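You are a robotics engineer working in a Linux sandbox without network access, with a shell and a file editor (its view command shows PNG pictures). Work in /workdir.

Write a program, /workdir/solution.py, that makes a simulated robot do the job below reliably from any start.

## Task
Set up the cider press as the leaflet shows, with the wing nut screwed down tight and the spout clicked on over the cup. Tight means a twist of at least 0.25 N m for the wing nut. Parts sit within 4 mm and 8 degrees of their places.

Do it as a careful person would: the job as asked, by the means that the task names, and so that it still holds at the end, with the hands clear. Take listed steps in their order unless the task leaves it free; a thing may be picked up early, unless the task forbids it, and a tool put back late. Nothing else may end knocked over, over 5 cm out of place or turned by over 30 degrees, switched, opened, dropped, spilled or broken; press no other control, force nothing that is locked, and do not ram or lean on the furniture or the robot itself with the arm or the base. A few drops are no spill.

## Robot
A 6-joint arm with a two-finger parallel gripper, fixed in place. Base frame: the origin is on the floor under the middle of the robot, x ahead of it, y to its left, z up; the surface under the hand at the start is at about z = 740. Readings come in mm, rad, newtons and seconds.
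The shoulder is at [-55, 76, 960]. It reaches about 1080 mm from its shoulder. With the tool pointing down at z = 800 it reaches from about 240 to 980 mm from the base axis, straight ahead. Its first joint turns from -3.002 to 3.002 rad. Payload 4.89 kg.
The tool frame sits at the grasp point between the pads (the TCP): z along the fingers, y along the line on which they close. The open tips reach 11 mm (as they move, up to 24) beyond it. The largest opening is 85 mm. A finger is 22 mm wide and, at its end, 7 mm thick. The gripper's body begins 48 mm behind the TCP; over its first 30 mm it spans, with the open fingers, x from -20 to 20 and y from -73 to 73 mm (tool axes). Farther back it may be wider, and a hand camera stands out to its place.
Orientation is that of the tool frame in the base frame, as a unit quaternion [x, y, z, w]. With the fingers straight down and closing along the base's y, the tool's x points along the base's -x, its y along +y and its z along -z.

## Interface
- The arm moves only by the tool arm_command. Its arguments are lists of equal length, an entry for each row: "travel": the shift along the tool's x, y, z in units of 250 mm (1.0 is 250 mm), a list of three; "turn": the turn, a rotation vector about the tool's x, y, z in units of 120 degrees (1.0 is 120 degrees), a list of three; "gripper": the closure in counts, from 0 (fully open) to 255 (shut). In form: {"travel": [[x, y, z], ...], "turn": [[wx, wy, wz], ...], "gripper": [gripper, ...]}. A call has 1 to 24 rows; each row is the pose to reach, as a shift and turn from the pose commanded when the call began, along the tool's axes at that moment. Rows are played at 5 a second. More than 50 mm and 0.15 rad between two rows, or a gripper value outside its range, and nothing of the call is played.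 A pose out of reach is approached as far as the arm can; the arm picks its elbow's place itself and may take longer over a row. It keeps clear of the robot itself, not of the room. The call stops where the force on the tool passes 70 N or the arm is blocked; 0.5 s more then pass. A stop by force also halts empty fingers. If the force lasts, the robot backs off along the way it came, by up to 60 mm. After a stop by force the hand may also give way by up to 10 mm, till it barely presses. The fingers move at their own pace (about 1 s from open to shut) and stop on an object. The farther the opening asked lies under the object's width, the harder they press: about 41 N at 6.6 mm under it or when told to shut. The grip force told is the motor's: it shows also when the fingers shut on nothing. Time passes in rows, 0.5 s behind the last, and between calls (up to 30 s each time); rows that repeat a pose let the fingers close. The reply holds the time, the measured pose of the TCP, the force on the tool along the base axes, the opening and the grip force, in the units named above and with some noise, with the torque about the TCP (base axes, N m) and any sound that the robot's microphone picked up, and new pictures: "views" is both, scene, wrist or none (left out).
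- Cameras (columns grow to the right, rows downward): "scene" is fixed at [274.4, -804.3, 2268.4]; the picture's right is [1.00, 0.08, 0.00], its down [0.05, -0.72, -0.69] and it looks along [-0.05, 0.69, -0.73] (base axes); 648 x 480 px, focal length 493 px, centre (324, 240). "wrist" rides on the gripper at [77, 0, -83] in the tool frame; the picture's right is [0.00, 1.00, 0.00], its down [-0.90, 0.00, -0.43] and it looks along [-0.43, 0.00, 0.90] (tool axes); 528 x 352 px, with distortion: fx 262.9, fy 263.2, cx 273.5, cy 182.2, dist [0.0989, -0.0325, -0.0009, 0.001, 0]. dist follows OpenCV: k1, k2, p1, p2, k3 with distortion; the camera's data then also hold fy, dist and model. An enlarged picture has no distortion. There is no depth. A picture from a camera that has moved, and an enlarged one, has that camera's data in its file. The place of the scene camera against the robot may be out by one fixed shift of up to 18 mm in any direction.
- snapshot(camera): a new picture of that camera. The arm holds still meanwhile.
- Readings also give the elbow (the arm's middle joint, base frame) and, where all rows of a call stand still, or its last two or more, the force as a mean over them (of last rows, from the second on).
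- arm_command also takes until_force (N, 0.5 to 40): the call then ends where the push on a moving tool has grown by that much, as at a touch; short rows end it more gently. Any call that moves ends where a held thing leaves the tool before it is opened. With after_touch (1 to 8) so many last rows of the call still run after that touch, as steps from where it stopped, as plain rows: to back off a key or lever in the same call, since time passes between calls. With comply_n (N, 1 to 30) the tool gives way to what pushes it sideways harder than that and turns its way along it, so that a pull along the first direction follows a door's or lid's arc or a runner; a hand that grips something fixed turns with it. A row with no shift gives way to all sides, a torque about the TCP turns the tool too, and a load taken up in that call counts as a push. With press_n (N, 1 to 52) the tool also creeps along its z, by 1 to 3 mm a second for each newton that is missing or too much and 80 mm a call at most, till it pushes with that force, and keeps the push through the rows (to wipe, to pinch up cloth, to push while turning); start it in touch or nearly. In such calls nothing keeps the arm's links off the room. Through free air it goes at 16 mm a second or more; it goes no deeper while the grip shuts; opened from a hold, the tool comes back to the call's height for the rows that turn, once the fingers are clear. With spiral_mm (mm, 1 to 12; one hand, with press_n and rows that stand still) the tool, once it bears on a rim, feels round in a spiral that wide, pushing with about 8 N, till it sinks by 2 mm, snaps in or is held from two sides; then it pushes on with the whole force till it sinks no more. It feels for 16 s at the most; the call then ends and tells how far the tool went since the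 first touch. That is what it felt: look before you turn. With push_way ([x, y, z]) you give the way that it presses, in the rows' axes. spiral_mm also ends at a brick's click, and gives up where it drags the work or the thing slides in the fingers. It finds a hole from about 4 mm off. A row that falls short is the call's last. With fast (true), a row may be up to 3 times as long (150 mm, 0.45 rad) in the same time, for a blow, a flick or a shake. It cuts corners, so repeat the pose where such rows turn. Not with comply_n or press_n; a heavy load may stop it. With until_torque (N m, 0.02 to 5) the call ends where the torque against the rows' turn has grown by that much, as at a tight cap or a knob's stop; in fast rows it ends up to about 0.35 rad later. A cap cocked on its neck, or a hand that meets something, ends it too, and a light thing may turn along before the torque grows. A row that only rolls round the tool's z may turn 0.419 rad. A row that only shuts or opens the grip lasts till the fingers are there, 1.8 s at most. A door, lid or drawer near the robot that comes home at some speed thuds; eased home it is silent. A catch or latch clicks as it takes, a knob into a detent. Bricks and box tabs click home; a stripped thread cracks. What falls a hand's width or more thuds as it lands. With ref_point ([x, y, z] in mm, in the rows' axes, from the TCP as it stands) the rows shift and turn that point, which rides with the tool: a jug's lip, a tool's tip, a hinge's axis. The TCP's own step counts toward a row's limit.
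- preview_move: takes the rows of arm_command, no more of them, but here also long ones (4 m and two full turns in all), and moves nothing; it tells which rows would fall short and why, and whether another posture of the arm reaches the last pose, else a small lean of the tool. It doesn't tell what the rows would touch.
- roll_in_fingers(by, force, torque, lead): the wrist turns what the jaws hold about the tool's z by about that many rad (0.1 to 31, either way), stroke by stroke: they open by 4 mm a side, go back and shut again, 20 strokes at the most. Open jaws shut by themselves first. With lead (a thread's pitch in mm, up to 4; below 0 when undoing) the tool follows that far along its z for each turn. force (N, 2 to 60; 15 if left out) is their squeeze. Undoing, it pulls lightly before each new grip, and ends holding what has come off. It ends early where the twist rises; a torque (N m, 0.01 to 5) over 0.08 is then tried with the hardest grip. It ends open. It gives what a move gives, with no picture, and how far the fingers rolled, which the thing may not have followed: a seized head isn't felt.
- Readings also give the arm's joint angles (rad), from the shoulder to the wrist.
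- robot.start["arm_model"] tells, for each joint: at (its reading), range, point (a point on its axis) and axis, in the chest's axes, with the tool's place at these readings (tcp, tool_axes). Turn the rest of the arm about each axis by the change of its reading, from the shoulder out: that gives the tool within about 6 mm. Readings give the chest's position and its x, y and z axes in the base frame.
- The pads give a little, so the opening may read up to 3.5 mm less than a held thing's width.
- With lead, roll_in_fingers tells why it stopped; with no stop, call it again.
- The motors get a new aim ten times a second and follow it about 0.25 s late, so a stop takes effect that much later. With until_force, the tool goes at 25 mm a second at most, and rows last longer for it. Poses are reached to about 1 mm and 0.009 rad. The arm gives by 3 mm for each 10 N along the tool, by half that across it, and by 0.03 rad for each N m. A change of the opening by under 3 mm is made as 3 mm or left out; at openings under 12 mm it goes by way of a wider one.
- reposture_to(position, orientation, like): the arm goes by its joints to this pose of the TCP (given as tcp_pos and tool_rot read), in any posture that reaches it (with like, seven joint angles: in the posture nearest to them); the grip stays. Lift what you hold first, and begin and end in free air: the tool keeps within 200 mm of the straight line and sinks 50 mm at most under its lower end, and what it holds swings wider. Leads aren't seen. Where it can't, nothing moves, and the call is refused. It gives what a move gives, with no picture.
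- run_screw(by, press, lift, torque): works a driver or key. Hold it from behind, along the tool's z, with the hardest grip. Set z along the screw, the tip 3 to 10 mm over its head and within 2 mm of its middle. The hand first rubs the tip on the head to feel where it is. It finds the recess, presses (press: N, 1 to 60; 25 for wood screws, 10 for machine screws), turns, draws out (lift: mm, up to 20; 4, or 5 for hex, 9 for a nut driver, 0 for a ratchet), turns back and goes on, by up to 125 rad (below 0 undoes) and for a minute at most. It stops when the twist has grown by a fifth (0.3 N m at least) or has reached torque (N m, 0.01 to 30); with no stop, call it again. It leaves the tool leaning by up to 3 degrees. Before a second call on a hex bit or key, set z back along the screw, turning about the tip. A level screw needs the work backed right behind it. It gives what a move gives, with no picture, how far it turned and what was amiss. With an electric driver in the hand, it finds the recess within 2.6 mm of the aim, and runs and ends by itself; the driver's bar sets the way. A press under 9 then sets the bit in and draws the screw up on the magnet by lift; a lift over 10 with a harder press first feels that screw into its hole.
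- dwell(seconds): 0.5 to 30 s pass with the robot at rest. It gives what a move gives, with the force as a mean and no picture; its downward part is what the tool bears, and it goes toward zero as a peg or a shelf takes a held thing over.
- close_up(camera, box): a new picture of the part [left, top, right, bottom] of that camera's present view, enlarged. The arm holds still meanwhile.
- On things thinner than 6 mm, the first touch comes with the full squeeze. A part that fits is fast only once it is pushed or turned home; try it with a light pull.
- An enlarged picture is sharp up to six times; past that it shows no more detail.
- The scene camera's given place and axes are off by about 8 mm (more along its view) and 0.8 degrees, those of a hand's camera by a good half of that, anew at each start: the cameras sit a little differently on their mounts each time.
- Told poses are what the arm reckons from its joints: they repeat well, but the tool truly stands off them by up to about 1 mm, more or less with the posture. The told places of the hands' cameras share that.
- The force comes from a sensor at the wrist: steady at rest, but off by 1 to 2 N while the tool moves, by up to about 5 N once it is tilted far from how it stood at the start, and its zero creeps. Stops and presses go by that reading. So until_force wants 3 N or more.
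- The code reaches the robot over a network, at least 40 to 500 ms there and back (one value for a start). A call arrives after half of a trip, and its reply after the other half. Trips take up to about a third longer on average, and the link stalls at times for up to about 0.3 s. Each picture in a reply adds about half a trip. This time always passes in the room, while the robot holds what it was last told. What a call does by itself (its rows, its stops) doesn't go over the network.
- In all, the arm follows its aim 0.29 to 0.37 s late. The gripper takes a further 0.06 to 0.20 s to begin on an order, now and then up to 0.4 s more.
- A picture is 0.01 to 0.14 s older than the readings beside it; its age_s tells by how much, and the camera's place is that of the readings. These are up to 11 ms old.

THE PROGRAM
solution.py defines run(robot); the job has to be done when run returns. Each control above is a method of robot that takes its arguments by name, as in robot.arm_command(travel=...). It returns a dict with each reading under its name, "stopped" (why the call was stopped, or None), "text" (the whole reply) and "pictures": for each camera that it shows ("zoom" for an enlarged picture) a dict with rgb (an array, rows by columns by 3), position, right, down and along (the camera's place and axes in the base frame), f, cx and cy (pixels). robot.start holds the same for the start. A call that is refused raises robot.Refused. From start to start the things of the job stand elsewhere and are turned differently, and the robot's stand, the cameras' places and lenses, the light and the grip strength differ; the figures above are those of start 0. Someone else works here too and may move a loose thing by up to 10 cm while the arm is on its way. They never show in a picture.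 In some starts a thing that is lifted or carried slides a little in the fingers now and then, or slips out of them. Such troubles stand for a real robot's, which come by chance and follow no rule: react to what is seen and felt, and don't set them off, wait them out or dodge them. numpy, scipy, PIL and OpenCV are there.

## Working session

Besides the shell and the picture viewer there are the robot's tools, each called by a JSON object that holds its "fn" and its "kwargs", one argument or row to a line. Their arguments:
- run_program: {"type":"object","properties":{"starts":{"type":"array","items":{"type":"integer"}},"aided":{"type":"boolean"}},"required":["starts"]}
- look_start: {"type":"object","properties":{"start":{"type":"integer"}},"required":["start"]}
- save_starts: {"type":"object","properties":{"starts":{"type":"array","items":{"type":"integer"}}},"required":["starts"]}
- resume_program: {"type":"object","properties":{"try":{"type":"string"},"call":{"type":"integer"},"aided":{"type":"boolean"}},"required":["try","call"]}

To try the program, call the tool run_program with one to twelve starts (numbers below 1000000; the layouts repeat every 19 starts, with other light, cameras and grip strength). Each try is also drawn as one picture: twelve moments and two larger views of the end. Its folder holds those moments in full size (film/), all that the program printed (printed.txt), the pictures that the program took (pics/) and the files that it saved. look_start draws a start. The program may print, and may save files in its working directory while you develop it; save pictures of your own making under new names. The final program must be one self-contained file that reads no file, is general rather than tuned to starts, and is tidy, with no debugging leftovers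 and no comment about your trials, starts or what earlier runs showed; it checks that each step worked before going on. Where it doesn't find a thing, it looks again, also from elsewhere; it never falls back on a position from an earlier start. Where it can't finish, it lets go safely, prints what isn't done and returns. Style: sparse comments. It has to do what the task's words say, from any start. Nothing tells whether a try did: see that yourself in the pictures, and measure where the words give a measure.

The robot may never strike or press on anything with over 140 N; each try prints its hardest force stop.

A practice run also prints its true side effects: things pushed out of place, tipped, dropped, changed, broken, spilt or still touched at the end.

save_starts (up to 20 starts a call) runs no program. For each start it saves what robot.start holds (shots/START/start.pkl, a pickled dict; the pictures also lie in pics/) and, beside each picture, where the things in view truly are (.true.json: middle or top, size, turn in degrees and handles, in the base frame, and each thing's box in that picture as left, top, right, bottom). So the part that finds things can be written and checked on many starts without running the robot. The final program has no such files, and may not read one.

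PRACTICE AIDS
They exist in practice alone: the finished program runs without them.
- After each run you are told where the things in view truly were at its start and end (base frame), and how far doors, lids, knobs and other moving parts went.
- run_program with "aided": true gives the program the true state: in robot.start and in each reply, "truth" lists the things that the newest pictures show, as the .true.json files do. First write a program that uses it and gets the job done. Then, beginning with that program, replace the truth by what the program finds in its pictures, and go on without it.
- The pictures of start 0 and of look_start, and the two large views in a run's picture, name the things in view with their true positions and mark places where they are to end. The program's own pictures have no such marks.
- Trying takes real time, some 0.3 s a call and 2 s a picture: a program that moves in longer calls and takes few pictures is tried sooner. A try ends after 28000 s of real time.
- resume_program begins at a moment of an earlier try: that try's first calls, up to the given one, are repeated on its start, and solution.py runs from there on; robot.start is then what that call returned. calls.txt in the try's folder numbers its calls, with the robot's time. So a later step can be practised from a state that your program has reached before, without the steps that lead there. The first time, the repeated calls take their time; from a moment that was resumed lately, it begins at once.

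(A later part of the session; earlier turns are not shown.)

```bash
cd /workdir; cat src/e_hand.py; sed -n 1,330p src/f_job.py
```

```text
# ---------------------------------------------------------------- hand

STEEPEST = np.cos(np.radians(65))


def tip_reach(width):
    """How far the fingertips stand beyond the TCP at this opening."""
    return np.sqrt(57.5 ** 2 - (37 - (85.4 - min(width, 85.4)) / 2) ** 2) - 33


def finger_boxes(width):
    e, y = tip_reach(width), width / 2
    one = [(-11, 11, y, y + 7, e - 38, e), (-7.5, 7.5, y, y + 13.5, e - 40, e - 6),
           (-15, 15, y, y + 34, e - 55, e - 39), (-20, 20, min(y, 12), y + 22, -50, e - 43),
           (-15, 15, y, min(y + 46, 75), -50, e - 53)]
    return one + [(a, b, -d, -c, f, g) for a, b, c, d, f, g in one]


BODY = [(-20, 20, -73, 73, -95, -48), (-55, -30, -17, 17, -125, -85),
        (64, 90, -15, 15, -115, -84), (76, 100, -15, 15, -122, -95), (30, 80, -15, 15, -132, -104)]


def fingers_shape(width):
    return Shape(*[box(*b) for b in finger_boxes(width + 1)])


def hand_corners(T, width):
    boxes = finger_boxes(width) + BODY
    return put(T, [p for b in boxes for p in itertools.product(b[:2], b[2:4], b[4:])])


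def clearance(T, width, points):
    """The least distance from the hand at pose T to these points."""
    q = put(inv(T), points).astype(np.float32)
    q = q[(np.abs(q[:, 0] - 20) < 100) & (np.abs(q[:, 1]) < 95) & (q[:, 2] < 45)]
    if not len(q):
        return 20.0
    least = np.maximum(norm(q[:, :2]) - np.where(q[:, 2] > -150, 39, 58), q[:, 2] + 92).min()
    boxes = np.float32(finger_boxes(width) + BODY)
    out = np.maximum(boxes[:, None, ::2] - q, q - boxes[:, None, 1::2])
    return float(min(20, least, (norm(np.maximum(out, 0)) + np.minimum(out.max(2), 0)).min()))


def grip(centre, bearing, tilt, tip, width):
    """The tool's pose in a part's frame. The jaws close across bearing on that width, the pads' ends are
    centred over centre, and their lowest corner is at the height tip."""
    R = upright(bearing, tilt)
    end = np.array([*centre, tip + 11 * abs(np.sin(np.radians(tilt)))])
    return pose(end - tip_reach(width) * R[:, 2], R)


def grips(kind):
    """Ways to hold a part: (cost, tool pose in the part's frame, width held, least opening)."""
    ways = []

    def add(cost, centre, bearing, tilt, tip, width, gap):
        ways.append((cost, grip(centre, bearing, tilt, tip, width), width, width + gap))

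    if kind == 'drain plate':
        add(0, (0, 0), 0, 33, 5.2, 21, 8)
    elif kind == 'basket':
        for side, tilt in itertools.product((1, -1), (-33, 33, -37, 37)):
            add(0.1 * (tilt > 0) + abs(tilt) / 40, (52.25, 7.5 * side * np.sign(tilt)), 90 * side, tilt, 60.6, 15.3, 7)
    elif kind in ('half board', 'block'):
        y, tip, along = (24, 15.2, 18) if kind == 'half board' else (0, 9.7, 24)
        for side, bearing, tilt in itertools.product((1, -1), (0, 180), (18, 26, 34, 42)):
            low = (side > 0) == (bearing == 180)
            add(tilt / 40 + 0.5 * low, (side * along, y), bearing, tilt if low else -tilt, tip, 18.1, 5)
    elif kind == 'pressure plate':
        for tilt in (0, -12, 12, -24, 24, -36):
            add(abs(tilt) / 30, (0, 0), 0, tilt, 8.5, 28.1, 8)
    elif kind == 'wing nut':
        for tilt in (0, -12, 12, -24, 24):
            add(abs(tilt) / 6, (0, 0), 90, tilt, 14, 74.4, 10)
    elif kind == 'cup':
        for tilt in (0, 12, -12, 24, -24):
            add(abs(tilt) / 30, (0, 0), 0, tilt, 21, 55.2, 10)
    else:
        for bearing, tilt in ((90, 0), (90, 10), (-90, -10), (90, 20), (-90, -20)):
            add(abs(tilt) / 30, (0, 3), bearing, tilt, 15.7, 28, 8)
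    return ways


def pinch(q, x, tip):
    """Where the jaws come to rest on points (in the tool's axes) with the pads at x and their ends at tip;
    None unless they meet faces that lie opposite each other."""
    def under(grown):
        return q[(np.abs(q[:, 0] - x) < 11 + grown) & (q[:, 2] < tip + grown)]

    held, sure, more = under(0), under(-2), under(3)
    if len(sure) < 4 or not 3 < np.ptp(sure[:, 1]) < 83 or np.ptp(more[:, 1]) > np.ptp(sure[:, 1]) + 2.2:
        return None
    lo, hi = held[:, 1].min(), held[:, 1].max()
    a, b = held[held[:, 1] < lo + 0.6, ::2], held[held[:, 1] > hi - 0.6, ::2]
    skew = norm(np.maximum(0, np.maximum(a.min(0) - b.max(0), b.min(0) - a.max(0))))
    return (lo, hi) if skew < 0.2 * (hi - lo) and hi - lo < 83 else None


def loose_grips(kind, down):
    """Ways to close the jaws on a part that lies any way up: (cost, tool pose in its frame, width held)."""
    shape, level = SHAPES[kind], unit(np.cross(down, [0.6, 0.8, 0.01]))
    square = [X, Y] if PERIOD[kind] and kind != 'basket' else [about(Z, a) @ X for a in range(0, 180, 18)]
    axes = [(0, y) for y in square + [Z]] + [(1.5, about(down, a) @ level) for a in range(0, 180, 15)]
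    for (cost, y), angle in itertools.product(axes, range(-60, 61, 10)):
        z = about(y, angle) @ unit(down - (down @ y) * y)
        if z @ down < STEEPEST:
            continue
        R = np.column_stack([np.cross(y, z), y, z])
        q, middle = shape.cloud() @ R, shape.middle @ R
        for walls in (q[q[:, 1] - middle[1] > 35], q[q[:, 1] - middle[1] < -35]) if kind == 'basket' else (q,):
            for x in middle[0] + np.array([0, -12, 12, -24, 24]):
                strip = walls[np.abs(walls[:, 0] - x) < 14]
                for depth in (6, 10, 14, 19, 25, 31) if len(strip) else ():
                    tip = strip[:, 2].min() + depth
                    jaws = pinch(strip, x, tip)
                    for side in (0, 180) if jaws else ():
                        width = jaws[1] - jaws[0]
                        G = pose(R @ [x, sum(jaws) / 2, tip - tip_reach(width)], R @ about(Z, side))
                        yield cost + 0.5 * (width > 78) + abs(x - middle[0]) / 40 + 6 / depth, G, width


def way_up(T):
    """The direction nearest to the vertical in which the fingers slide off a part and keep it in view."""
    angle = np.clip(np.arctan2(T[2, 0], -T[2, 2]), -0.74, 0.74)
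    return T[:3, :3] @ [np.sin(angle), 0, -np.cos(angle)]


def set_down_lean(shape, G, opening):
    """How to lean the tool so that a part held so meets the table first and as nearly upright as may be.
    Returns the cost of it and the tool's pose over a level floor at zero."""
    a, b = np.radians(np.mgrid[-64:65:4, -48:49:6].reshape(2, -1))
    down = np.c_[np.sin(a) * np.cos(b), np.sin(b), np.cos(a) * np.cos(b)]
    points = put(inv(G), shape.v)
    height = (points @ down.T).max(0)
    clear = (height - (hand_corners(np.eye(4), opening) @ down.T).max(0) > 1.5) & (down[:, 2] > STEEPEST)
    left = np.degrees(np.arccos(np.clip(-down @ G[2, :3], -1, 1)))
    cost = np.where(clear, left / 15 + 2 * (left > 32) + np.arccos(down[:, 2]) ** 2, np.inf)
    best = cost.argmin()
    R = np.diag([-1.0, 1, -1]) @ turn(unit(np.cross(down[best], Z)) * np.arccos(down[best, 2]))
    return cost[best], pose(Z * height[best] - R @ put(inv(G), shape.middle) * [1, 1, 0], R)


# ---------------------------------------------------------------- the job

class Thing:
    def __init__(self, kind, T, score=0.0):
        self.kind, self.T, self.score, self.shape = kind, T, score, SHAPES[kind]
        self.examined = False

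    @property
    def middle(self):
        return put(self.T, self.shape.middle)

    def cloud(self):
        return put(self.T, self.shape.cloud())


# A part to take, the tool's pose in its frame, the width held, the opening, and where the tool sets it aside.
Choice = collections.namedtuple('Choice', 'thing G width opening aside')
# The leaflet's steps: the part, its seat in the stand's frame, and the height at which it first meets something.
STEPS = [('drain plate', flat(0, 0, 67), POST_TOP), ('basket', flat(0, 0, 71), POST_TOP),
         ('half board', flat(0, 0, 130.8), 146), ('half board', flat(0, 0, 130.8, 180), 146),
         ('block', flat(24, 0, 150.8, 90), 158.8), ('block', flat(-24, 0, 150.8, 90), 158.8),
         ('block', flat(0, 24, 164.8), 172.8), ('block', flat(0, -24, 164.8), 172.8),
         ('pressure plate', flat(0, 0, 186.8), POST_TOP), ('wing nut', flat(0, 0, 206.5), POST_TOP),
         ('cup', flat(0, RING_Y, 14.4), 17.3), ('spout', flat(0, -99, 64), 77.4)]
TRAY_FLOOR = 6.0
SURE, GOOD = 0.42, 0.58
PITCH = 1.75
SNUG, TWIST = 0.12, 0.45


def alike(kind, T):
    """The poses that a part can't be told from."""
    return [T @ flat(0, 0, 0, a) for a in range(0, 360, PERIOD[kind] or 15)]


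def rests(kind):
    """The ways up in which a fallen part may lie, each with its lowest point at zero."""
    for tipped in range(0, 91 if kind == 'block' else 181, 18):
        n = max(1, round(PERIOD[kind] * np.sin(np.radians(tipped)) / 20))
        for spin in np.arange(n) * PERIOD[kind] / n:
            R = about(X, tipped) @ about(Z, spin)
            yield pose(-Z * (SHAPES[kind].v @ R[2]).min(), R)


class Job:
    def __init__(self, robot):
        self.arm = Arm(robot)
        self.stand = flat(650, 250, 740)
        self.press = SHAPES['stand']
        self.things, self.fitted, self.doubted = [], [], []
        self.held, self.widths, self.source, self.zero = None, None, None, 0.0

    @property
    def table(self):
        return self.stand[2, 3]

    # ------------------------------------------------------------ moving

    def raised(self, T, height):
        points = np.vstack([hand_corners(T, self.arm.width), self.arm.knuckles(T) - KNUCKLE * Z])
        if self.held:
            points = np.vstack([points, put(T @ self.held.T, self.held.shape.v)])
        return self.arm.within_reach(moved(T, Z * max(0, self.table + height - points[:, 2].min())))

    def travel(self, T):
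        """Up, across above everything, and down to T by touch. Returns whether the way down was free."""
        arm, high = self.arm, POST_TOP + 25
        d, over = apart(T, arm.aim), self.raised(T, high)
        if norm(d[:2]) > 12 or norm(d[3:]) > 0.15:
            across = arm.between(self.raised(arm.aim, high), over, 130, turning=0.37)
            arm.go(self.raised(arm.aim, 90), *[self.raised(U, high) for U in (arm.aim, *across)],
                   step=22 if self.held else 45, free=True)
            if norm(apart(over, arm.T)[:3]) > 5:
                raise Trouble('the arm could not get to where it had to be')
        if norm(apart(T, arm.aim)[:3]) < 1 or arm.go(self.raised(T, 90), T, step=20, free=True, until_force=10):
            return True
        note('stopped', arm.text)
        arm.go(self.raised(arm.aim, 90), self.raised(arm.aim, high), free=True)
        return False

    def vantage(self, point, distance, bearing, tilt=-12.0, below=-10.0):
        """Brings the camera to look at a point, leaning as much as the arm's reach calls for."""
        outward = np.cross(unit((point - self.arm.base) * [1, 1, 0]), Z)
        for extra, turned in itertools.product((0, 6, -6, 12, -12, 18, 24, 30, 36, 44), (0, 25, -25)):
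            T = self.arm.aimed(point, about(outward, extra) @ upright(bearing + turned, tilt), distance, below)
            if self.arm.spare(T) > 5 and abs(self.arm.roll(T)) < 2.8:
                return self.travel(T)
        self.travel(self.raised(self.arm.aimed(point, upright(0, 15), distance, below), POST_TOP + 25))

    # ------------------------------------------------------------ seeing

    def in_the_way(self, but=()):
        """What may hide things from the camera."""
        shapes = [(fingers_shape(self.arm.width), self.arm.T), (self.press, self.stand)]
        shapes += [(t.shape, t.T) for t in self.things if t.kind != 'tray']
        if self.held:
            shapes.append((self.held.shape, self.arm.T @ self.held.T))
        return [(shape, T) for shape, T in shapes if not any(T is U or shape is U for U in but)]

    def look(self, points=None, margin=0.0):
        view = self.arm.look(points, margin)
        view.blockers = self.in_the_way([self.press] + [t.T for t in self.things])
        return view

    def others(self, but=None):
        shapes = [(self.press, self.stand)] + [(t.shape, t.T) for t in self.things if t.kind != 'tray']
        return [(shape, T) for shape, T in shapes if T is not but]

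    def spot_stand(self, view, doubt=4.0):
        found = [fit(self.press, T, [view], (doubt, doubt, doubt * 0.7, 0.3, 0.3, 2), count=600)
                 for T, _ in Plan(view, self.table, 4.0).candidates(self.press, 360, 2)]
        T, score = max(found, key=lambda f: f[1])
        note('spot stand', T[:3, 3], heading(T), score)
        if score > SURE:
            self.stand = flat(*T[:2, 3], self.table, heading(T))
        return score > SURE

    def find_stand(self):
        for x, y in ((0, 0), (0, 120), (0, -120), (-100, 300), (50, -350), (-250, 0), (-400, 400), (0, -600)):
            self.vantage(self.stand[:3, 3] + [x, y, 0], 560, heading(self.stand) + 90 if self.fitted else 20, below=-12)
            if self.spot_stand(self.look(put(self.stand, self.press.v) + [x, y, 0], 170)):
                return
        raise Trouble('the press stand was not found')

    def calibrate(self):
        """Looks at the stand from all round, which tells how the camera sits on the hand."""
        stations = [(0, 0, 330), (180, 0, 330), (90, 25, 360), (45, -15, 380), (-90, -5, 260)]
        for _ in range(4):
            self.find_stand()
            views = []
            for bearing, tilt, distance in stations:
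                self.vantage(put(self.stand, [0, -15, 90]), distance, heading(self.stand) + bearing, tilt, -8)
                view = self.look(put(self.stand, self.press.v), 14)
                T, score = fit(self.press, self.stand, [view], (7, 7, 5, 0.6, 0.6, 1.2), count=600)
                note('calibration view', score)
                if score < SURE:
                    break
                views.append((view, T))
            else:
                T, mount, scores = fit_mount(self.press, self.stand, views, self.arm.mount)
                note('mount', mount[:3, 3], np.degrees(rotvec(mount[:3, :3])), T[:3, 3], heading(T), scores)
                if min(scores) > SURE:
                    self.stand, self.arm.mount = T, mount
                    return
        raise Trouble('the camera could not be set against the stand')

    def floor_at(self, point):
        on_tray = any(np.all(np.abs(put(inv(t.T), point)[:2]) < (138, 128)) for t in self.things if t.kind == 'tray')
        return self.table + TRAY_FLOOR * on_tray

    def on_table(self, point):
        """The nearest point over the part of the table that the job takes up."""
        trays = [t.middle for t in self.things if t.kind == 'tray']
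        middle = np.mean(trays, 0) if len(trays) == 2 else put(self.stand, [0, -44, 0])
        frame = pose(middle, self.stand[:3, :3])
        return put(frame, np.clip(put(inv(frame), point), (-470, -220, -1e3), (600, 230, 1e3)))

    def missing(self, kind):
        total = 2 if kind == 'tray' else sum(step[0] == kind for step in STEPS)
        known = self.things + self.fitted + [self.held] * bool(self.held)
        return total - sum(t.kind == kind for t in known)

    def taken(self, new):
        """Whether a find stands where something else is known to be."""
        if new.kind == 'tray':
            return any(t.kind == 'tray' and norm(t.middle - new.middle) < 240 for t in self.things)
        if sum(t.kind == new.kind and norm(t.middle - new.middle) < 8 for t in self.doubted) > 1:
            return True
        if norm(self.on_table(new.middle) - new.middle) > 1:
            return True
        outlines = [cv2.convexHull(put(T, shape.v)[:, :2].astype(np.float32)) for shape, T in self.others()]
        own = cv2.convexHull(put(new.T, new.shape.v)[:, :2].astype(np.float32))
        return any(cv2.intersectConvexConvex(own, o)[0] > 0.3 * cv2.contourArea(own) for o in outlines)

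    def detect(self, views):
        """Adds the missing things that these views show, the large ones first."""
        plans = {}
        for kind in ('tray', 'basket', 'drain plate', 'half board', 'pressure plate', 'cup', 'block', 'wing nut', 'spout'):
            wanted, shape, found = self.missing(kind), SHAPES[kind], []
            cell, z = (4.0, self.table) if kind == 'tray' else (1.5, self.table + TRAY_FLOOR / 2)
            for view in views if wanted > 0 else []:
                plan = plans.setdefault((id(view), cell), None) or Plan(view, z, cell, extent=380)
                plans[id(view), cell] = plan
                for T, merit in plan.candidates(shape, PERIOD[kind], wanted + 4):
                    new = Thing(kind, T)
                    if merit < 0.4 or self.taken(new) or any(norm(new.middle - t.middle) < 4 for t in found):
                        continue
                    if kind != 'tray':
                        T = moved(T, Z * (self.floor_at(new.middle) - z))
                    doubt = (3, 3, 0 if kind == 'tray' else 1, 0, 0, 3 * bool(PERIOD[kind]))
                    new.T, new.score = fit(shape, T, views, doubt, blockers=self.others())
                    if kind == 'basket':
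                        new.T = by_lugs(new.T, views, self.others())
                    found.append(new)
            for new in sorted(found, key=lambda t: -t.score):
                if new.score > SURE - 0.04 and self.missing(kind) > 0 and not self.taken(new):
                    note('found', kind, put(inv(self.stand), new.middle), new.score)
                    self.things.append(new)

    def survey(self, round_=0):
        """Looks over the table on both sides of the stand; each round from somewhere else."""
        bearing, x, y = [(90, 295, -60), (40, 330, 20), (140, 250, -130), (90, 0, -60), (90, 420, -60), (-60, 300, 60)][round_]
        views = []
        for side in (-1, 1) if x else (1,):
            self.vantage(put(self.stand, [side * x, y, 0]), 520, heading(self.stand) + bearing, -10, -13)
            tiles = [[[side * x + i * 215, y + j * 90 + k * 135, 10] for i in (-1, 1) for k in (-1, 1)] for j in (-1, 1)]
            views += [self.look(put(self.stand, tile)) for tile in tiles]
        self.detect(views)

    def buried(self, thing):
        """Whether a find would lie inside the table or something else."""
        points = thing.cloud()[::7]
        inner = thing.middle + 0.85 * (points - thing.middle)
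        under = points[:, 2] < self.floor_at(thing.middle) - 1
        for shape, T in self.others():
            if norm(put(T, shape.middle) - thing.middle) < shape.radius + thing.shape.radius:
                under |= shape.hides(put(inv(T), thing.middle + 3000 * Z), put(inv(T), inner), 3)
        return under.mean() > 0.35 or points[:, 2].min() < self.table - 5

    def relief(self, point):
        """Returns a function that tells how high the known things stand at places round a point."""
        def cells(points):
            return tuple(np.clip((points[:, :2] - point[:2]) / 5 + 70, 0, 139).astype(int).T)

        heights, points = np.full((140, 140), self.table), self.obstacles(None)
        np.maximum.at(heights, cells(points), points[:, 2])
        return lambda points: heights[cells(points)]

    def sightings(self, kind, point, margin):
        """Poses, any way up, in which a part may lie near a point, as seen from three sides; the best first."""
        x, views = put(inv(self.stand), point)[0], []
        for bearing, tilt in ((90, -12), (90, 15), (10 if x > 230 or -200 < x < 0 else 170, 15)):
            self.vantage(point, 400, heading(self.stand) + bearing, tilt)
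            views.append(self.look([point], margin))
        keep(self, kind, point, margin, views)
        return self.sight(kind, point, margin, views)

    def guesses(self, kind, point, margin, view):
        """Poses that one view suggests for a part near a point, each resting on what lies under it."""
        shape, relief, z = SHAPES[kind], self.relief(point), max(self.floor_at(point), point[2] - 15)
        known = [(self.press, self.stand)] + [(t.shape, t.T) for t in self.things]
        plan = Plan(view, z, max(1.2, margin / 75), point, 1.3 * margin, known)
        found = [Thing(kind, T, merit - put(rest, shape.middle)[2] / 300) for rest in rests(kind)
                 for T, merit in plan.candidates(shape, 360 if rest[2, 2] < 1 else PERIOD[kind], 4, rest)]
        for guess in sorted(found, key=lambda t: -t.score):
            ray, risen = view.eye - guess.middle, 0.0
            for _ in range(2):
                points = guess.cloud()[::5]
                rise = np.percentile(relief(points) - points[:, 2], 88)
                guess.T, risen = moved(guess.T, rise * ray / ray[2]), risen + rise
            if abs(risen) < 45 and not self.buried(guess):
                yield guess

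    def sight(self, kind, point, margin, views):
        shape, others, found = SHAPES[kind], self.others(), []
        for guess in itertools.islice(self.guesses(kind, point, margin, views[0]), 30):
            along = pose(guess.middle, turn(np.cross(Z, unit(views[0].eye - guess.middle))))
            T = fit(shape, guess.T, views, (1.5, 1.5, 10, 7, 7, 4), along, others)[0]
            thing = Thing(kind, *fit(shape, T, views, (1, 1, 2, 3, 3, 2), pose(put(T, shape.middle)), others))
            if not self.buried(thing) and norm(self.on_table(thing.middle) - thing.middle) < 30:
                found.append(thing)
        found.sort(key=lambda t: (0.3 - t.score) * sum(len(trace.points) for trace in traces_of(shape, t.T, views, others, 350)))
        for thing in found[:1] if kind == 'basket' else []:
            thing.T = by_lugs(thing.T, views, others)
        note('sightings', kind, margin, *[(*put(inv(self.stand), t.middle).astype(int).tolist(), round(lean(t.T)), round(t.score, 2)) for t in found[:24:4]])
        return found

    def examine(self, kind, point):
        """Looks closely at where a part seems to be. Returns whether it is there."""
        found = self.sightings(kind, point, SHAPES[kind].radius + 22)
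        if found and found[0].score > SURE + 0.05 * (kind != 'basket'):
            found[0].examined = True
            self.things.append(found[0])
            note('EXAMINED', kind, put(inv(self.stand), found[0].middle).round(), round(lean(found[0].T)), found[0].score)
            return True
        return False

    def hunt(self, kind, site):
        """Looks round a site for a part that has fallen or been moved. Returns whether it was found."""
        found = [t for t in self.sightings(kind, site, 150) if t.score > SURE - 0.06]
        found = found[:1] + [t for t in found if norm(t.middle - found[0].middle) > 30][:1]
        return any(self.examine(kind, t.middle) for t in found)

    def sites(self, point):
        """Where something that was last seen at this point may have come down, the likeliest first."""
        top = max([70] + [put(t.T, t.shape.v)[:, 2].max() for t in self.fitted if t.kind != 'wing nut'])
        away = norm(point[:2] - self.stand[:2, 3])
        levels = sorted({top + 15, min(top, 150) + 15, 85}, reverse=True) * int(away < 150 and point[2] > self.table + 60)
        on_press = [put(self.stand, [0, 0, z]) for z in levels]
        below = [self.on_table(np.r_[point[:2], self.table + 15])]
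        return on_press + below if away < 50 else below + on_press

    def searches(self, kind):
        """One search after another for a part whose place isn't known."""
        last = [t.middle for t in self.doubted if t.kind == kind][-1:]
        grid = [put(self.stand, [x, y, 15]) for x in (-340, -120, 120, 330, 500) for y in (-160, 70)]
        grid.sort(key=lambda p: norm(p - last[0]) if last else 0)
        sites = self.sites(*last) + grid if last else grid
        for round_ in range(6):
            for site in sites[4 * round_:4 * round_ + 4] if last else []:
                yield self.hunt(kind, site)
            yield self.survey(round_)
        for site in [] if last else sites:
            yield self.hunt(kind, site)

    def refit(self, thing, views, doubt=3.0):
        """Fits a loose thing anew: lying flat, or else propped on something."""
        yaw = doubt * bool(PERIOD[thing.kind])
        others = self.others(thing.T)
        level = flat(*thing.T[:2, 3], self.floor_at(thing.middle), heading(thing.T))
        T, score = fit(thing.shape, level, views, (doubt, doubt, 0.6, 0.2, 0.2, yaw), blockers=others)
        loose = (1.5, 1.5, 1.5, 2.5, 2.5, 2.5) if thing.examined else (doubt, doubt, 2.5, 6, 6, yaw)
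        U, propped = fit(thing.shape, thing.T, views, loose, pose(thing.middle), others)
        note('refit', thing.kind, score, propped, lean(U), U[2, 3] - level[2, 3], T[:3, 3] - thing.T[:3, 3])
        lies_flat = lean(thing.T) < 12 and thing.T[2, 3] - level[2, 3] < 7 and score > propped - 0.05
        thing.T, thing.score = (T, score) if lies_flat else (U, propped)
        if thing.kind == 'basket':
            thing.T = by_lugs(thing.T, views, others)
        return thing.score > SURE

    def measure_stand(self):
        """Finds the stand anew after it has moved."""
        for _ in range(3):
            self.find_stand()
            views = []
            for bearing, tilt in ((90, 10), (0, 0), (180, 0)):
                self.vantage(put(self.stand, [0, -15, 90]), 370, heading(self.stand) + bearing, tilt, -12)
                views.append(self.look(put(self.stand, self.press.v), 14))
```

```bash
cd /workdir; sed -n 331,800p src/f_job.py
```

```text
            T, score = fit(self.press, self.stand, views, (3, 3, 0.5, 0, 0, 1), count=900)
            note('measured stand', T[:3, 3] - self.stand[:3, 3], heading(T), score)
            if score > SURE:
                self.stand = flat(*T[:2, 3], self.table, heading(T))
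                return
        raise Trouble('the press stand could not be measured')

    def check_stand(self, view):
        """The stand's pose as this view bears it out, or None if it has moved."""
        T, score = fit(self.press, self.stand, [view], (1.5, 1.5, 0.8, 0.15, 0.15, 0.6), count=1400)
        d = apart(T, self.stand)
        note('stand', d[:3], np.degrees(d[5]), score)
        if score > SURE and norm(d[:2]) < 2.5:
            seen = nudged(self.stand, 0.6 * d)
            self.stand = nudged(self.stand, 0.25 * d * [1, 1, 0, 0, 0, 1])
            return seen

    # ------------------------------------------------------------ taking

    def press_cloud(self):
        return np.vstack([SHAPES['stand'].cloud()] + [t.cloud() for t in self.fitted])

    def obstacles(self, but):
        return np.vstack([put(self.stand, self.press_cloud())] + [t.cloud() for t in self.things if t is not but])

    def room(self, T, widths, points, up=Z):
        """The least clearance on the way down to a pose."""
        least = min(hand_corners(T, w)[:, 2].min() for w in widths) - self.table
        for knuckle in self.arm.knuckles(T):
            least = min(least, norm(points[::5] - knuckle).min() - KNUCKLE, knuckle[2] - self.table - KNUCKLE - 20)
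        points = points[norm(points[:, :2] - T[:2, 3]) < 230]
        for k, shift in enumerate((0 * up, 12 * up, 30 * up, 60 * up, 120 * up, 120 * up + 60 * Z)):
            for width in widths[:1] if k else widths:
                if least > 0:
                    least = min(least, clearance(moved(T, shift), width, points))
        return least

    def ease(self, T, shift):
        """A cost for how near a pose is to the arm's limits and its wrist to what stands round the table."""
        spare = min(self.arm.spare(T), self.arm.spare(moved(T, shift)))
        if spare < 0 or -T[2, 2] < STEEPEST:
            return np.inf
        beyond = max(norm(np.clip(self.stand[:3, :3].T @ (p - self.on_table(p)), [-1e3, 0, 0], [0, 1e3, 0]))
                     for p in self.arm.knuckles(T))
        return max(0, 1 - spare / 25) + 4 * max(0, abs(self.arm.roll(T)) - 2.4) + (beyond / 30) ** 2

    def seating(self, kind, seat, entry, G, widths):
        """The best way round to seat a part that is held so: its cost and the seat."""
        points, options = put(self.stand, self.press_cloud()), []
        for U in alike('cup' if kind == 'wing nut' else kind, seat):
            T = self.stand @ U @ G
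            backward = (self.stand[:3, :3].T @ -T[:3, 2])[1]
            camera = (self.stand[:3, :3].T @ T[:3, 0])[1]
            options.append((self.ease(T, (entry - seat[2, 3] + 20) * Z) + 2 * max(0, backward) + 0.2 * camera
                            + (kind == 'wing nut') * abs(self.arm.roll(T) + 1.7), U))
        best = (np.inf, seat)
        for cost, U in sorted(options, key=lambda o: o[0]):
            if cost < best[0]:
                cost += 3 * max(0, 0.8 - self.room(self.stand @ U @ G, widths, points))
                best = min(best, (cost, U), key=lambda b: b[0])
        return best

    def plan(self, things, seat, entry):
        """The best part to take and the grip for it. One that can't go straight to its seat is set aside first."""
        kind, best = things[0].kind, (np.inf, None)
        for cost, G, width, opening in sorted(grips(kind), key=lambda g: g[0]):
            if cost > best[0]:
                break
            cost += self.seating(kind, seat, entry, G, (opening, width))[0]
            for thing in things if cost < best[0] else []:
                points = self.obstacles(thing)
                for U in alike(kind, thing.T):
                    T = U @ G
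                    total = cost + self.ease(T, 45 * way_up(T)) + 0.1 * norm(rotvec(T[:3, :3] @ self.arm.T[:3, :3].T))
                    for wide in (min(85, opening + 6), opening):
                        if total < best[0]:
                            room = self.room(T, (wide, width), points, way_up(T))
                            tight = 0.3 * (wide == opening) + max(0, 1 - room / 5) + 50 * (room < 0.5) - min(0, room)
                            if total + tight < best[0]:
                                best = (total + tight, Choice(thing, inv(thing.T) @ T, width, wide, None))
        note('plan', kind, best[0])
        return best[1] if best[0] < 12 else self.plan_aside(things[0]) or best[1]

    def free_spots(self, thing):
        """The roomiest places on the trays."""
        spots = [put(t.T, [x, y, TRAY_FLOOR]) for t in self.things if t.kind == 'tray' for x in (-60, 0, 60) for y in (-55, 0, 55)]
        spots = spots or [np.r_[thing.middle[:2], self.floor_at(thing.middle)]]
        points = np.vstack([put(T, shape.v) for shape, T in self.others(thing.T)])
        room = [min(150, norm((points - p)[:, :2]).min()) - norm(p - thing.middle) / 50 for p in spots]
        return [spots[i] for i in np.argsort(room)[::-1][:3]]

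    def plan_aside(self, thing):
        """A grip with which a fallen part can be set down on a free spot, as nearly upright as may be."""
        points, spots, options, best = self.obstacles(thing), self.free_spots(thing), [], (np.inf, None)
        for cost, G, width in loose_grips(thing.kind, -thing.T[2, :3]):
            T, opening = thing.T @ G, min(85, width + 12)
            if -T[2, 2] > STEEPEST and hand_corners(T, opening)[:, 2].min() > self.floor_at(thing.middle):
                righting, U = set_down_lean(thing.shape, G, opening)
                options.append((cost + righting + np.arccos(-T[2, 2]) ** 2 + self.ease(T, 45 * way_up(T)), G, width, opening, U))
        for cost, G, width, opening, U in sorted(options, key=lambda o: o[0]):
            if cost >= best[0]:
                break
            T = thing.T @ G
            room = self.room(T, (opening, width), points, way_up(T))
            cost += max(0, 1 - room / 4)
            sliding = [moved(G, thing.T[:3, :3].T @ way_up(T) * s) for s in (0, 10, 25)]
            if cost >= best[0] or room < 0.7 or clearance(G, width + 3, thing.shape.cloud()) < 0.3 or min(
                    clearance(S, opening, thing.shape.cloud()) for S in sliding) < 1:
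                continue
            ends = [flat(*spot, angle) @ U for spot in spots for angle in range(0, 360, 30)]
            for ease, end in sorted(((self.ease(V, 60 * Z), V) for V in ends), key=lambda e: e[0]):
                if cost + ease < best[0] and self.room(end, (opening, width), points, way_up(end)) > 1:
                    best = (cost + ease, Choice(thing, G, width, opening, end))
        note('PLAN ASIDE', thing.kind, best[0], len(options), best[1] and (best[1].width, round(lean(best[1].aside @ inv(best[1].G)))))
        return best[1]

    def close_look(self, thing, views):
        """Looks at a thing and its neighbours from where the hand is; forgets what isn't as it was."""
        views.append(self.look(put(thing.T, thing.shape.v), 45 if not views else 12))
        if len(views) == 1:
            for t in [t for t in self.things if t is not thing and t.kind != 'tray']:
                if Trace(views[0], t.shape, t.T, self.others(t.T)).shown > 0.7 and not self.refit(t, views):
                    self.forget(t)
        if self.refit(thing, views[-1:]) and (thing.score > GOOD or thing.examined or thing.kind == 'basket'):
            if len(views) == 1 or self.refit(thing, views, 1.0):
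                return True
        self.second_look(thing)
        return False

    def second_look(self, thing):
        self.forget(thing)
        if not self.examine(thing.kind, thing.middle):
            self.hunt(thing.kind, thing.middle)

    def forget(self, thing):
        self.things.remove(thing)
        self.doubted.append(thing)

    def reach_down(self, T, up):
        """Brings the open fingers down round a part. Returns whether they got there."""
        arm = self.arm
        if arm.go(moved(T, 8 * up), step=8, until_force=6) and arm.go(T, step=2, until_force=5):
            return True
        note('touch on the way down', arm.T[:3, 3] - T[:3, 3], arm.force)
        near = arm.T[2, 3] - T[2, 3] < 3
        arm.go(moved(arm.aim, (1 if near else 45) * up), step=15)
        return near

    def pick(self, things, seat, entry):
        """One try at lifting one of these parts. Returns the choice if it is in the hand."""
        arm, views = self.arm, []
        for looking in (True, False):
            choice = self.plan(things, seat, entry)
            if not choice:
                if things[0].examined:
                    raise Trouble(f'there is no way to grip the {things[0].kind}')
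                return self.second_look(things[0])
            things, T = [choice.thing], choice.thing.T @ choice.G
            up = way_up(T)
            there = self.travel(arm.within_reach(moved(T, 120 * up)))
            there = there and (looking or arm.go(moved(T, 45 * up), step=20, free=True, until_force=8))
            if not there:
                arm.lift(40)
                self.measure_stand()
            if not there or not self.close_look(choice.thing, views):
                return None
        planned, T = T, choice.thing.T @ choice.G
        if norm(apart(T, planned)[:3]) > 8:
            return None
        arm.jaws(choice.opening)
        arm.go(moved(T, 45 * up))
        if not self.reach_down(T, up):
            return None
        got = arm.grasp(choice.width, 0 if choice.aside is None else 12)
        note('gripped', arm.width, arm.squeeze, arm.force, arm.T[:3, 3] - T[:3, 3])
        if not got:
            arm.jaws(choice.opening)
            arm.go(moved(T, 45 * up), step=15)
            return None
        self.things.remove(choice.thing)
        self.held, self.source = Thing(choice.thing.kind, inv(choice.G)), T
        self.widths = (grips(self.held.kind)[0][3] if choice.aside is None else choice.opening, choice.width)
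        arm.lift(40, step=10)
        note('lifted', arm.width, arm.squeeze, arm.force, arm.moment)
        return choice

    def set_aside(self, T):
        """Puts the held part down by touch and sees how it has come to lie."""
        arm, held = self.arm, self.held
        if self.travel(moved(T, 20 * Z)):
            arm.go(moved(T, -15 * Z), step=2, until_force=4)
        middle = put(arm.T @ held.T, held.shape.middle)
        arm.jaws(max(self.widths[0], arm.width + 8))
        self.held = None
        arm.go(moved(arm.aim, 60 * way_up(arm.aim)), step=10, free=True)
        arm.jaws(85)
        self.doubted.append(Thing(held.kind, pose(middle - held.shape.middle)))
        self.examine(held.kind, np.r_[middle[:2], self.floor_at(middle) + 15])

    def take(self, kind, seat, entry):
        searches, tries = self.searches(kind), 0
        while tries < 12:
            self.arm.jaws(85)
            things = [t for t in self.things if t.kind == kind]
            if not things:
                if next(searches, 'none left') == 'none left':
                    raise Trouble(f'the {kind} was not found')
                continue
            tries += 1
            choice = self.pick([t for t in things if t.examined] or things, seat, entry)
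            if choice and choice.aside is None:
                return
            if choice:
                self.set_aside(choice.aside)
                searches = self.searches(kind)
        raise Trouble(f'the {kind} could not be taken')

    # ------------------------------------------------------------ seating

    def check_held(self):
        """Measures how the part sits in the fingers."""
        held, T = self.held, self.arm.T
        view = self.look(put(T @ held.T, held.shape.v), 10)
        view.blockers = view.blockers[:1]
        pads = T @ pose(Z * (tip_reach(self.arm.width) - 6))
        fits = [fit(held.shape, T @ held.T, [view], doubt, pads, count=600)
                for doubt in ((1.2, 0.8, 1.2, 2, 2, 2), (4, 0.8, 4, 1.5, 9, 1.5), (3, 1, 3, 6, 6, 6))]
        U, score = max(zip(fits, (0.03, 0.01, 0)), key=lambda f: f[0][1] + f[1])[0]
        D = inv(T) @ U
        note('held', D[:3, 3] - held.T[:3, 3], np.degrees(rotvec(D[:3, :3] @ held.T[:3, :3].T)), [f[1] for f in fits])
        if score > SURE - 0.05:
            held.T = D
        return score > SURE - 0.05

    def line_up(self, seat, entry):
        """Brings the held part over its seat. Returns the tool's pose that puts it there."""
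        arm, held = self.arm, self.held
        hover = (entry - seat[2, 3] + 14) * Z
        for _ in range(3):
            for _ in range(4 * self.travel(moved(self.stand @ seat @ inv(held.T), hover))):
                self.check_held()
                S = self.check_stand(self.look(put(self.stand, self.press.v), 10))
                if S is None:
                    break
                T = S @ seat @ inv(held.T)
                off = apart(moved(S @ seat, hover), arm.T @ held.T)
                note('off', off[:3], np.degrees(off[3:]))
                arm.go(moved(T, hover))
                if norm(off[:2]) < 1.5 and norm(off[3:]) < 0.04:
                    return T
            self.measure_stand()
        raise Trouble(f'the {held.kind} could not be lined up with the press')

    def lower(self, T, depth, enough=2.5):
        """Lowers the hand by touch, giving way where the part rubs; depth is how far above T the part first
        meets something. Returns whether it came within enough of T."""
        arm, free = self.arm, self.arm.force
        legs = [(depth + 3, 5, 5), (max(depth - 8, 3), 1.5, 5), (4, 5, 7), (-3, 1, 5)]
        for _ in range(4):
            for height, step, force in legs:
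                if arm.aim[2, 3] - T[2, 3] > height + 0.5:
                    done = arm.go(moved(T, height * Z), step=step, until_force=force)
                    note('lower', height, arm.T[:3, 3] - T[:3, 3], arm.force - free, bool(arm.stopped))
                    if not done or arm.force[2] - free[2] > 3:
                        break
            if arm.T[2, 3] - T[2, 3] < enough:
                return True
            arm.nudge(-Z * max(0, 6 - arm.force[2] + free[2]) / 3)
            aside = (arm.force - free) * [1, 1, 0]
            note('aside', arm.T[:3, 3] - T[:3, 3], arm.force - free)
            if norm(aside) < 1.5:
                break
            T = moved(T, 0.8 * unit(aside))
            arm.go(moved(T, (arm.T[2, 3] - T[2, 3] + 1.5) * Z), step=3)
        return arm.T[2, 3] - T[2, 3] < enough

    def set_down(self, seat, entry, enough=2.5):
        """Lowers the held part onto its seat, feeling round it if need be. Returns the tool's pose for that seat."""
        arm = self.arm
        for k in range(10):
            aside = about(Z, 100 * k) @ X * (1.3 + 0.1 * k) * (k > 1)
            T = moved(self.line_up(seat, entry), aside)
            self.zero = arm.moment[2]
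            if self.lower(T, entry - seat[2, 3], enough):
                return T
            arm.go(moved(arm.aim, (T[2, 3] + entry - seat[2, 3] + 14 - arm.aim[2, 3]) * Z), step=8)
        raise Trouble(f'the {self.held.kind} would not go into its place')

    def let_go(self, lift):
        arm = self.arm
        arm.jaws(max(arm.width, self.widths[0]))
        self.held = None
        arm.lift(15, step=4)
        arm.lift(lift, step=25)

    def in_place(self, kind, seat):
        """Whether the part is seen in its seat."""
        shape = SHAPES[kind]
        self.arm.jaws(85)
        for bearing in (None, 90, 20, 160):
            if bearing is not None:
                self.vantage(put(self.stand @ seat, shape.middle), 280, heading(self.stand) + bearing, 0, -12)
            view = self.look(put(self.stand @ seat, shape.v), 30)
            whole = Shape(*self.press.solids, *[placed(solid, seat) for solid in shape.solids])
            S, around = fit(whole, self.stand, [view], (1, 1, 0.8, 0.15, 0.15, 0.5), count=1400)
            T, score = fit(shape, S @ seat, [view], (1.5, 1.5, 1.5, 2, 2, 2 * bool(PERIOD[kind])), blockers=[(self.press, S)])
            d = apart(T, S @ seat)
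            note('seated', kind, d[:3], np.degrees(d[3:]), score, around)
            if score > SURE and norm(d[:3]) < 3 and norm(d[3:]) < np.radians(4.5):
                self.fitted.append(Thing(kind, seat))
                self.press = whole
                return True
        return False

    # ------------------------------------------------------------ the nut and the spout

    def stroke(self, axis, gap, twist):
        """Turns the gripped nut by up to half a turn; gap is its height over the plate. Returns the twist reached."""
        arm, start, done = self.arm, self.arm.aim, 0.0
        push = 1.2 * (gap > 9)

        def turned(angle):
            return axis @ flat(0, 0, -PITCH * angle / 360 - push * min(1, angle / 20), -angle) @ inv(axis) @ start

        most = 0
        while most < 180 and arm.spare(turned(most + 4)) > 0 and arm.roll(turned(most + 4)) > arm.roll(turned(most)):
            most += 4
        snug = twist >= SNUG
        while done < most - 1 and twist < TWIST:
            running = not snug and gap - PITCH * (done + 90) / 360 > 1.2
            span = min(most - done, 90 if running else 4 if snug else 16)
            rows = [turned(a) for a in np.linspace(done, done + span, int(span / 7) + 2)[1:]]
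            arm.play(rows + rows[-1:], **({'until_torque': 0.25} if running else {}))
            done = 90 + wrap(heading(start) - heading(arm.aim) - 90)
            twist = SNUG if arm.stopped else arm.moment[2] - self.zero
            snug = twist >= SNUG or (snug and done < 12)
            note('twist', done, twist, arm.T[:3, 3] - arm.aim[:3, 3], arm.force, arm.moment, arm.width, bool(arm.stopped))
        return twist

    def screw(self, T):
        """Screws the nut down from the post's end, taking a new grip for each half turn."""
        arm, shape, seated, twist = self.arm, self.held.shape, (T @ self.held.T)[2, 3], 0.0
        N, (_, G, width, _) = arm.aim @ self.held.T, grips('wing nut')[0]
        for _ in range(26):
            spins = range(0, 180, 15)
            try:
                if arm.holds:
                    twist, spins = self.stroke(flat(*N[:3, 3]), N[2, 3] - seated, twist), [0]
            except Slip:
                note('NUT SLIPPED')
                spins = range(0, 180, 15)
            N, clear = arm.T @ self.held.T, 30 * Z * (len(spins) > 1)
            arm.jaws(85)
            self.held, self.zero = None, arm.moment[2]
            arm.go(moved(arm.aim, clear))
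            view = self.look(put(N, shape.v), 10)
            N, score = max((fit(shape, N @ flat(0, 0, 0, a), [view], (1, 1, 1, 0.5, 0.5, 4), count=600) for a in spins),
                           key=lambda f: f[1])
            note('nut', N[:3, 3] - [*self.stand[:2, 3], seated], lean(N), score)
            if score < SURE or (twist >= TWIST and N[2, 3] - seated > 3):
                break
            if twist >= TWIST:
                return heading(inv(self.stand) @ N)
            N = min(alike('wing nut', flat(*N[:3, 3], heading(N))), key=lambda U: abs(arm.roll(U @ G) + 1.35))
            arm.go(moved(N @ G, clear), N @ G)
            self.zero = (self.zero + arm.moment[2]) / 2
            self.held = Thing('wing nut', inv(G))
            arm.grasp(width)
            note('regrip', arm.width, arm.force, arm.T[:3, 3] - arm.aim[:3, 3])
        raise Trouble('the wing nut could not be screwed down tight')

    def click_on(self, seat, entry):
        """Sets the spout on its ledge, slides it back against the pan and pushes till it snaps in."""
        arm = self.arm
        for _ in range(4):
            self.set_down(moved(seat, -3.5 * Y), entry)
            back = self.stand[:3, 1]
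            arm.nudge(0.3 * Z)
            free = arm.force
            for _ in range(8):
                arm.nudge(back)
                note('back', arm.force - free)
                if (free - arm.force) @ back > 2.5:
                    arm.nudge(-1.2 * back)
                    break
            rest, fast = arm.aim, False
            while not fast and arm.force[2] - free[2] < 30 and rest[2, 3] - arm.aim[2, 3] < 16:
                arm.nudge(-Z)
                fast = 'snap' in arm.text or 'click' in arm.text
                note('push', arm.T[:3, 3] - rest[:3, 3], arm.force - free, fast)
            arm.go(moved(arm.aim, Z * (arm.force[2] - free[2]) / 2.6), step=3)
            if fast or not arm.go(moved(arm.aim, 12 * Z), step=1, until_force=4):
                return
        raise Trouble('the spout would not click on')

    # ------------------------------------------------------------ the steps

    def place(self, seat, entry):
        kind = self.held.kind
        if kind == 'wing nut':
            return flat(*seat[:3, 3], self.screw(self.set_down(seat, entry, enough=entry - seat[2, 3] - 3.5)))
        (self.click_on if kind == 'spout' else self.set_down)(seat, entry)
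        return seat

    def step(self, kind, seat, entry):
        for _ in range(8):
            try:
                self.take(kind, seat, entry)
                seat = self.seating(kind, seat, entry, inv(self.held.T), self.widths)[1]
                seat = self.place(seat, entry)
                last = self.stand @ seat
            except Slip:
                last = self.arm.T @ self.held.T
                note('SLIP' if self.arm.stopped else 'slip', kind, put(inv(self.stand) @ last, self.held.shape.middle).round())
            at_seat = norm((last - self.stand @ seat)[:2, 3]) < 30
            self.let_go(max(50, POST_TOP - seat[2, 3]) if at_seat else 20)
            if at_seat and self.in_place(kind, seat):
                return
            save(self, 'slip%d' % STATE['calls'])
            self.arm.jaws(85)
            self.doubted.append(Thing(kind, last))
            any(self.hunt(kind, site) for site in self.sites(self.doubted[-1].middle))
        raise Trouble(f'the {kind} is not in its place')

    def withdraw(self):
        """Puts back what is still in the hand, unless it is fast, and leaves the hand clear."""
        arm = self.arm
        try:
            if arm.holds and arm.go(moved(arm.aim, 15 * Z), step=2, until_force=6):
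                self.travel(moved(self.source, 20 * Z))
                arm.go(moved(arm.aim, -250 * Z), step=4, until_force=5)
        except Slip:
            pass
        if self.held:
            self.let_go(20)
        arm.go(self.raised(arm.aim, 90), self.raised(arm.aim, POST_TOP + 80), free=True)


def run(robot):
    job = Job(robot)
    try:
        job.calibrate()
        job.survey()
        for step in STEPS:
            job.step(*step)
            save(job, 's%d' % len(job.fitted))
        print('The cider press is set up.')
    except (Trouble, robot.Refused) as trouble:
        print(f'Stopped: {trouble}. Not done:', ', '.join(kind for kind, *_ in STEPS[len(job.fitted):]))
    try:
        job.withdraw()
    except (Trouble, robot.Refused) as trouble:
        print(f'The hand is not clear: {trouble}')
```

```bash
cd /workdir; cat dev/driver.py dev/hooks.py dev/drops.py dev/offline.py dev/build.py; cat /tmp/t1.py
```

```text
exec(open('/workdir/dev/hooks.py').read())
_run=run
def run(robot):
    try: _run(Spy(robot))
    finally: flush()
import glob,json,pickle,time,os
for f in sorted(glob.glob('/workdir/src/*.py')): exec(compile(open(f).read(),f,'exec'))
np.set_printoptions(precision=2,suppress=True,linewidth=200)
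STATE={'calls':0,'pic':0,'clock':0}
def note(*a):
    l=['[%d p%d]'%(STATE['calls'],STATE['pic']),*[round(float(x),2) if isinstance(x,(float,np.floating)) else (np.array(x) if isinstance(x,list) else x) for x in a]]
    with open('notes.txt','a') as o: print(*l,file=o)
    if a[0].isupper() and a[0]!='CHECKPOINT': print(*[str(x)[:60] for x in l],flush=True)
class Spy:
    def __init__(s,r): s.r=r; s.start=r.start; s.Refused=r.Refused
    def __getattr__(s,n):
        f=getattr(s.r,n)
        def g(**k):
            STATE['calls']+=1; rep=f(**k)
            if n=='close_up': STATE['pic']+=1
            if 'truth' in rep and rep['truth']: STATE['truth']=rep['truth']
            with open('log.txt','a') as o: o.write('[%d] %s %s\n   %s\n'%(STATE['calls'],n,{a:b for a,b in k.items() if a not in('travel','turn','gripper')},rep['text'].replace('\n',' | ')[:700]))
            return rep
        return g
_fit=fit
def fit(shape,belief,views,doubt,axes=None,blockers=(),count=350):
    T,sc=_fit(shape,belief,views,doubt,axes,blockers,count)
    v=views[-1]
    if not hasattr(v,'dbg'): v.dbg=STATE['pic']; v.items={}
    if sc>0.3 or len(v.items)==0: v.items[(id(shape),tuple(np.round(belief[:2,3]/15)))]=(shape,T,blockers)
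    STATE['last']=v
    if STATE.get('drawn') is not None and STATE['drawn'] is not v: flush()
    STATE['drawn']=v
    return T,sc
def flush():
    v=STATE.get('drawn')
    if v is None: return
    im=(255*(v.rgb/255.)**0.8).astype(np.uint8)[...,::-1].copy()
    for sh,T,bl in v.items.values():
        t=Trace(v,sh,T,bl,count=600)
        for p in v.pixel(put(T,t.points)): cv2.circle(im,tuple(np.round(p*8).astype(int)),4,(0,255,0),-1,cv2.LINE_AA,3)
    cv2.imwrite('fit_%03d.jpg'%v.dbg,im)
def save(job,name):
    r=job.arm.robot; job.arm.robot=None
    pickle.dump((dict(job.arm.__dict__),job.stand,[(t.kind,t.T,t.score) for t in job.things],[(t.kind,t.T) for t in job.fitted],job.held and (job.held.kind,job.held.T),getattr(job,'widths',None)),open(name+'.pkl','wb')); job.arm.robot=r
    note('CHECKPOINT',name)
def load(robot,path):
    a,stand,things,fitted,held,widths=pickle.load(open(path,'rb'))
    job=Job.__new__(Job); job.arm=Arm.__new__(Arm); job.arm.__dict__.update(a); job.arm.robot=robot
    job.stand=stand; job.things=[Thing(*t) for t in things]; job.fitted=[Thing(*t) for t in fitted]; job.held=held and Thing(*held); job.doubted=[]; job.source=None; job.arm.__dict__.setdefault('holds',None); job.zero=0; job.arm.holds=a.get('holds'); job.widths=widths
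    job.press=Shape(*SHAPES['stand'].solids,*[placed(s,t.T) for t in job.fitted for s in t.shape.solids])
    job.arm.read(robot.dwell(seconds=0.5))
    return job

def keep(job,kind,point,margin,views):
    pickle.dump((kind,point,margin,[(v.rgb,v.T,v.f,v.c) for v in views],job.stand,[(t.kind,t.T) for t in job.things],[(t.kind,t.T) for t in job.fitted],job.arm.T),open('sight_%03d.pkl'%STATE['pic'],'wb'))
_examine=Job.examine
def examine(self,kind,point):
    seen=[]; old=self.sight
    def sight(*a):
        f=old(*a); seen.append((a[-1],f)); return f
    self.sight=sight
    try: r=_examine(self,kind,point)
    finally: del self.sight
    views,found=seen[0]; ims=[]
    for v in views:
        im=(255*(v.rgb/255.)**0.8).astype(np.uint8)[...,::-1].copy()
        for t in found[:1]:
            for p in v.pixel(put(t.T,Trace(v,t.shape,t.T,self.others(t.T),count=600).points)): cv2.circle(im,tuple(np.round(p*8).astype(int)),4,(0,255,0) if r else (0,0,255),-1,cv2.LINE_AA,3)
            cv2.putText(im,'%d %s %.2f lean %d'%(STATE['pic'],kind,t.score,lean(t.T)),(5,25),0,0.8,(0,255,255),2)
        ims.append(im)
    cv2.imwrite('exam_%03d.jpg'%STATE['pic'],np.hstack(ims))
    return r
Job.examine=examine
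# practice only: lets parts go on purpose, to exercise the recovery
def inject(modes,seed,chance=1.0,kinds=None):
    old=Job.line_up; done=set()
    def line_up(self,seat,entry):
        n=len(self.fitted); arm=self.arm
        rng=np.random.default_rng([seed,n,int(abs(self.arm.base[0]*7+self.stand[0,3]*3+self.stand[1,3]))//20])
        if n in done or rng.random()>chance or (kinds and self.held.kind not in kinds): return old(self,seat,entry)
        done.add(n); mode=rng.choice(list(modes))
        A=self.raised(arm.aim,POST_TOP+25); B=self.raised(self.stand@seat@inv(self.held.T),POST_TOP+25)
        if mode=='A': arm.go(arm.within_reach(moved(arm.aim,Z*rng.uniform(0,200))),free=True)
        elif mode=='B':
            rows=arm.between(A,B,20,free=True); arm.go(A,free=True); arm.play(rows[:max(1,int(len(rows)*rng.uniform(0.2,0.8)))])
        elif mode=='P':
            rows=arm.between(A,B,20,free=True); arm.go(A,free=True); arm.play(rows[:max(1,int(len(rows)*rng.uniform(0.75,1.0)))])
        elif mode=='C':
            spot=self.free_spots(self.held)[0]; best=None
            for _ in range(400):
                R=about(Z,rng.uniform(0,360))@about(unit(np.r_[rng.normal(size=2),0]),rng.uniform(40,88))@np.diag([-1.,1,-1])
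                T=self.raised(pose(spot,R),rng.uniform(15,70)+20)
                if arm.spare(T)>10 and abs(arm.roll(T))<2.5 and lean(T@self.held.T)>rng.uniform(60,110) and self.room(T,(85,),self.obstacles(None))>5: best=T; break
            if best is not None: self.travel(best)
        note('DROP',mode,self.held.kind,put(inv(self.stand)@arm.T@self.held.T,self.held.shape.middle).round())
        arm.jaws(min(85,arm.width+14)); arm.robot.dwell(seconds=1.0)
        raise Slip
    Job.line_up=line_up
import os; os.makedirs('/tmp/off',exist_ok=True); os.chdir('/tmp/off')
exec(open('/workdir/dev/hooks.py').read())
fit=_fit
def note(*a): print('   ',*[round(float(x),2) if isinstance(x,(float,np.floating)) else x for x in a])
class FakeRobot:
    def __init__(s,n): s.start=pickle.load(open(f'/workdir/shots/{n%19}/start.pkl','rb'))
def scene(path):
    kind,point,margin,vs,stand,things,fitted,armT=pickle.load(open(path,'rb'))
    job=Job(FakeRobot(int(path.split('_start')[1].split('/')[0]))); job.stand=stand
    job.things=[Thing(*t) for t in things]; job.fitted=[Thing(*t) for t in fitted]; job.arm.T=job.arm.aim=armT
    job.press=Shape(*SHAPES['stand'].solids,*[placed(s,t.T) for t in job.fitted for s in t.shape.solids])
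    views=[View(dict(position=T[:3,3],right=T[:3,0],down=T[:3,1],along=T[:3,2],f=f[0],fy=f[1],cx=c[0]+.5,cy=c[1]+.5,rgb=rgb)) for rgb,T,f,c in vs]
    return job,kind,point,margin,views
import glob,re,sys,ast
s=''.join(open(f).read() for f in sorted(glob.glob('/workdir/src/*.py')))
lines=s.split('\n'); drop=set()
for n in ast.walk(ast.parse(s)):
    if isinstance(n,ast.Expr) and isinstance(n.value,ast.Call) and getattr(n.value.func,'id','') in('note','save','keep'):
        drop|=set(range(n.lineno-1,n.end_lineno))
s='\n'.join(l for i,l in enumerate(lines) if i not in drop)
s=re.sub(r'\n{4,}','\n\n\n',s)
ast.parse(s)
open(sys.argv[1] if len(sys.argv)>1 else '/workdir/solution.py','w').write(s)
exec(open('/workdir/dev/offline.py').read())
for p in ['023_start4/sight_043','023_start9/sight_139','023_start0/sight_048','023_start0/sight_053','023_start0/sight_095','023_start12/sight_207','023_start12/sight_043']:
    job,kind,point,margin,views=scene(f'/workdir/runs/{p}.pkl')
    t=time.time(); f=job.sight(kind,point,margin,views); print(p,round(time.time()-t,1))
    job.things.append(f[0]); t=time.time(); c=job.plan_aside(f[0]); print('  plan',round(time.time()-t,1), c and (round(lean(f[0].T@c.G@pose(R=about(X,180)))),round(lean(c.aside@pose(R=about(X,180))))))
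```

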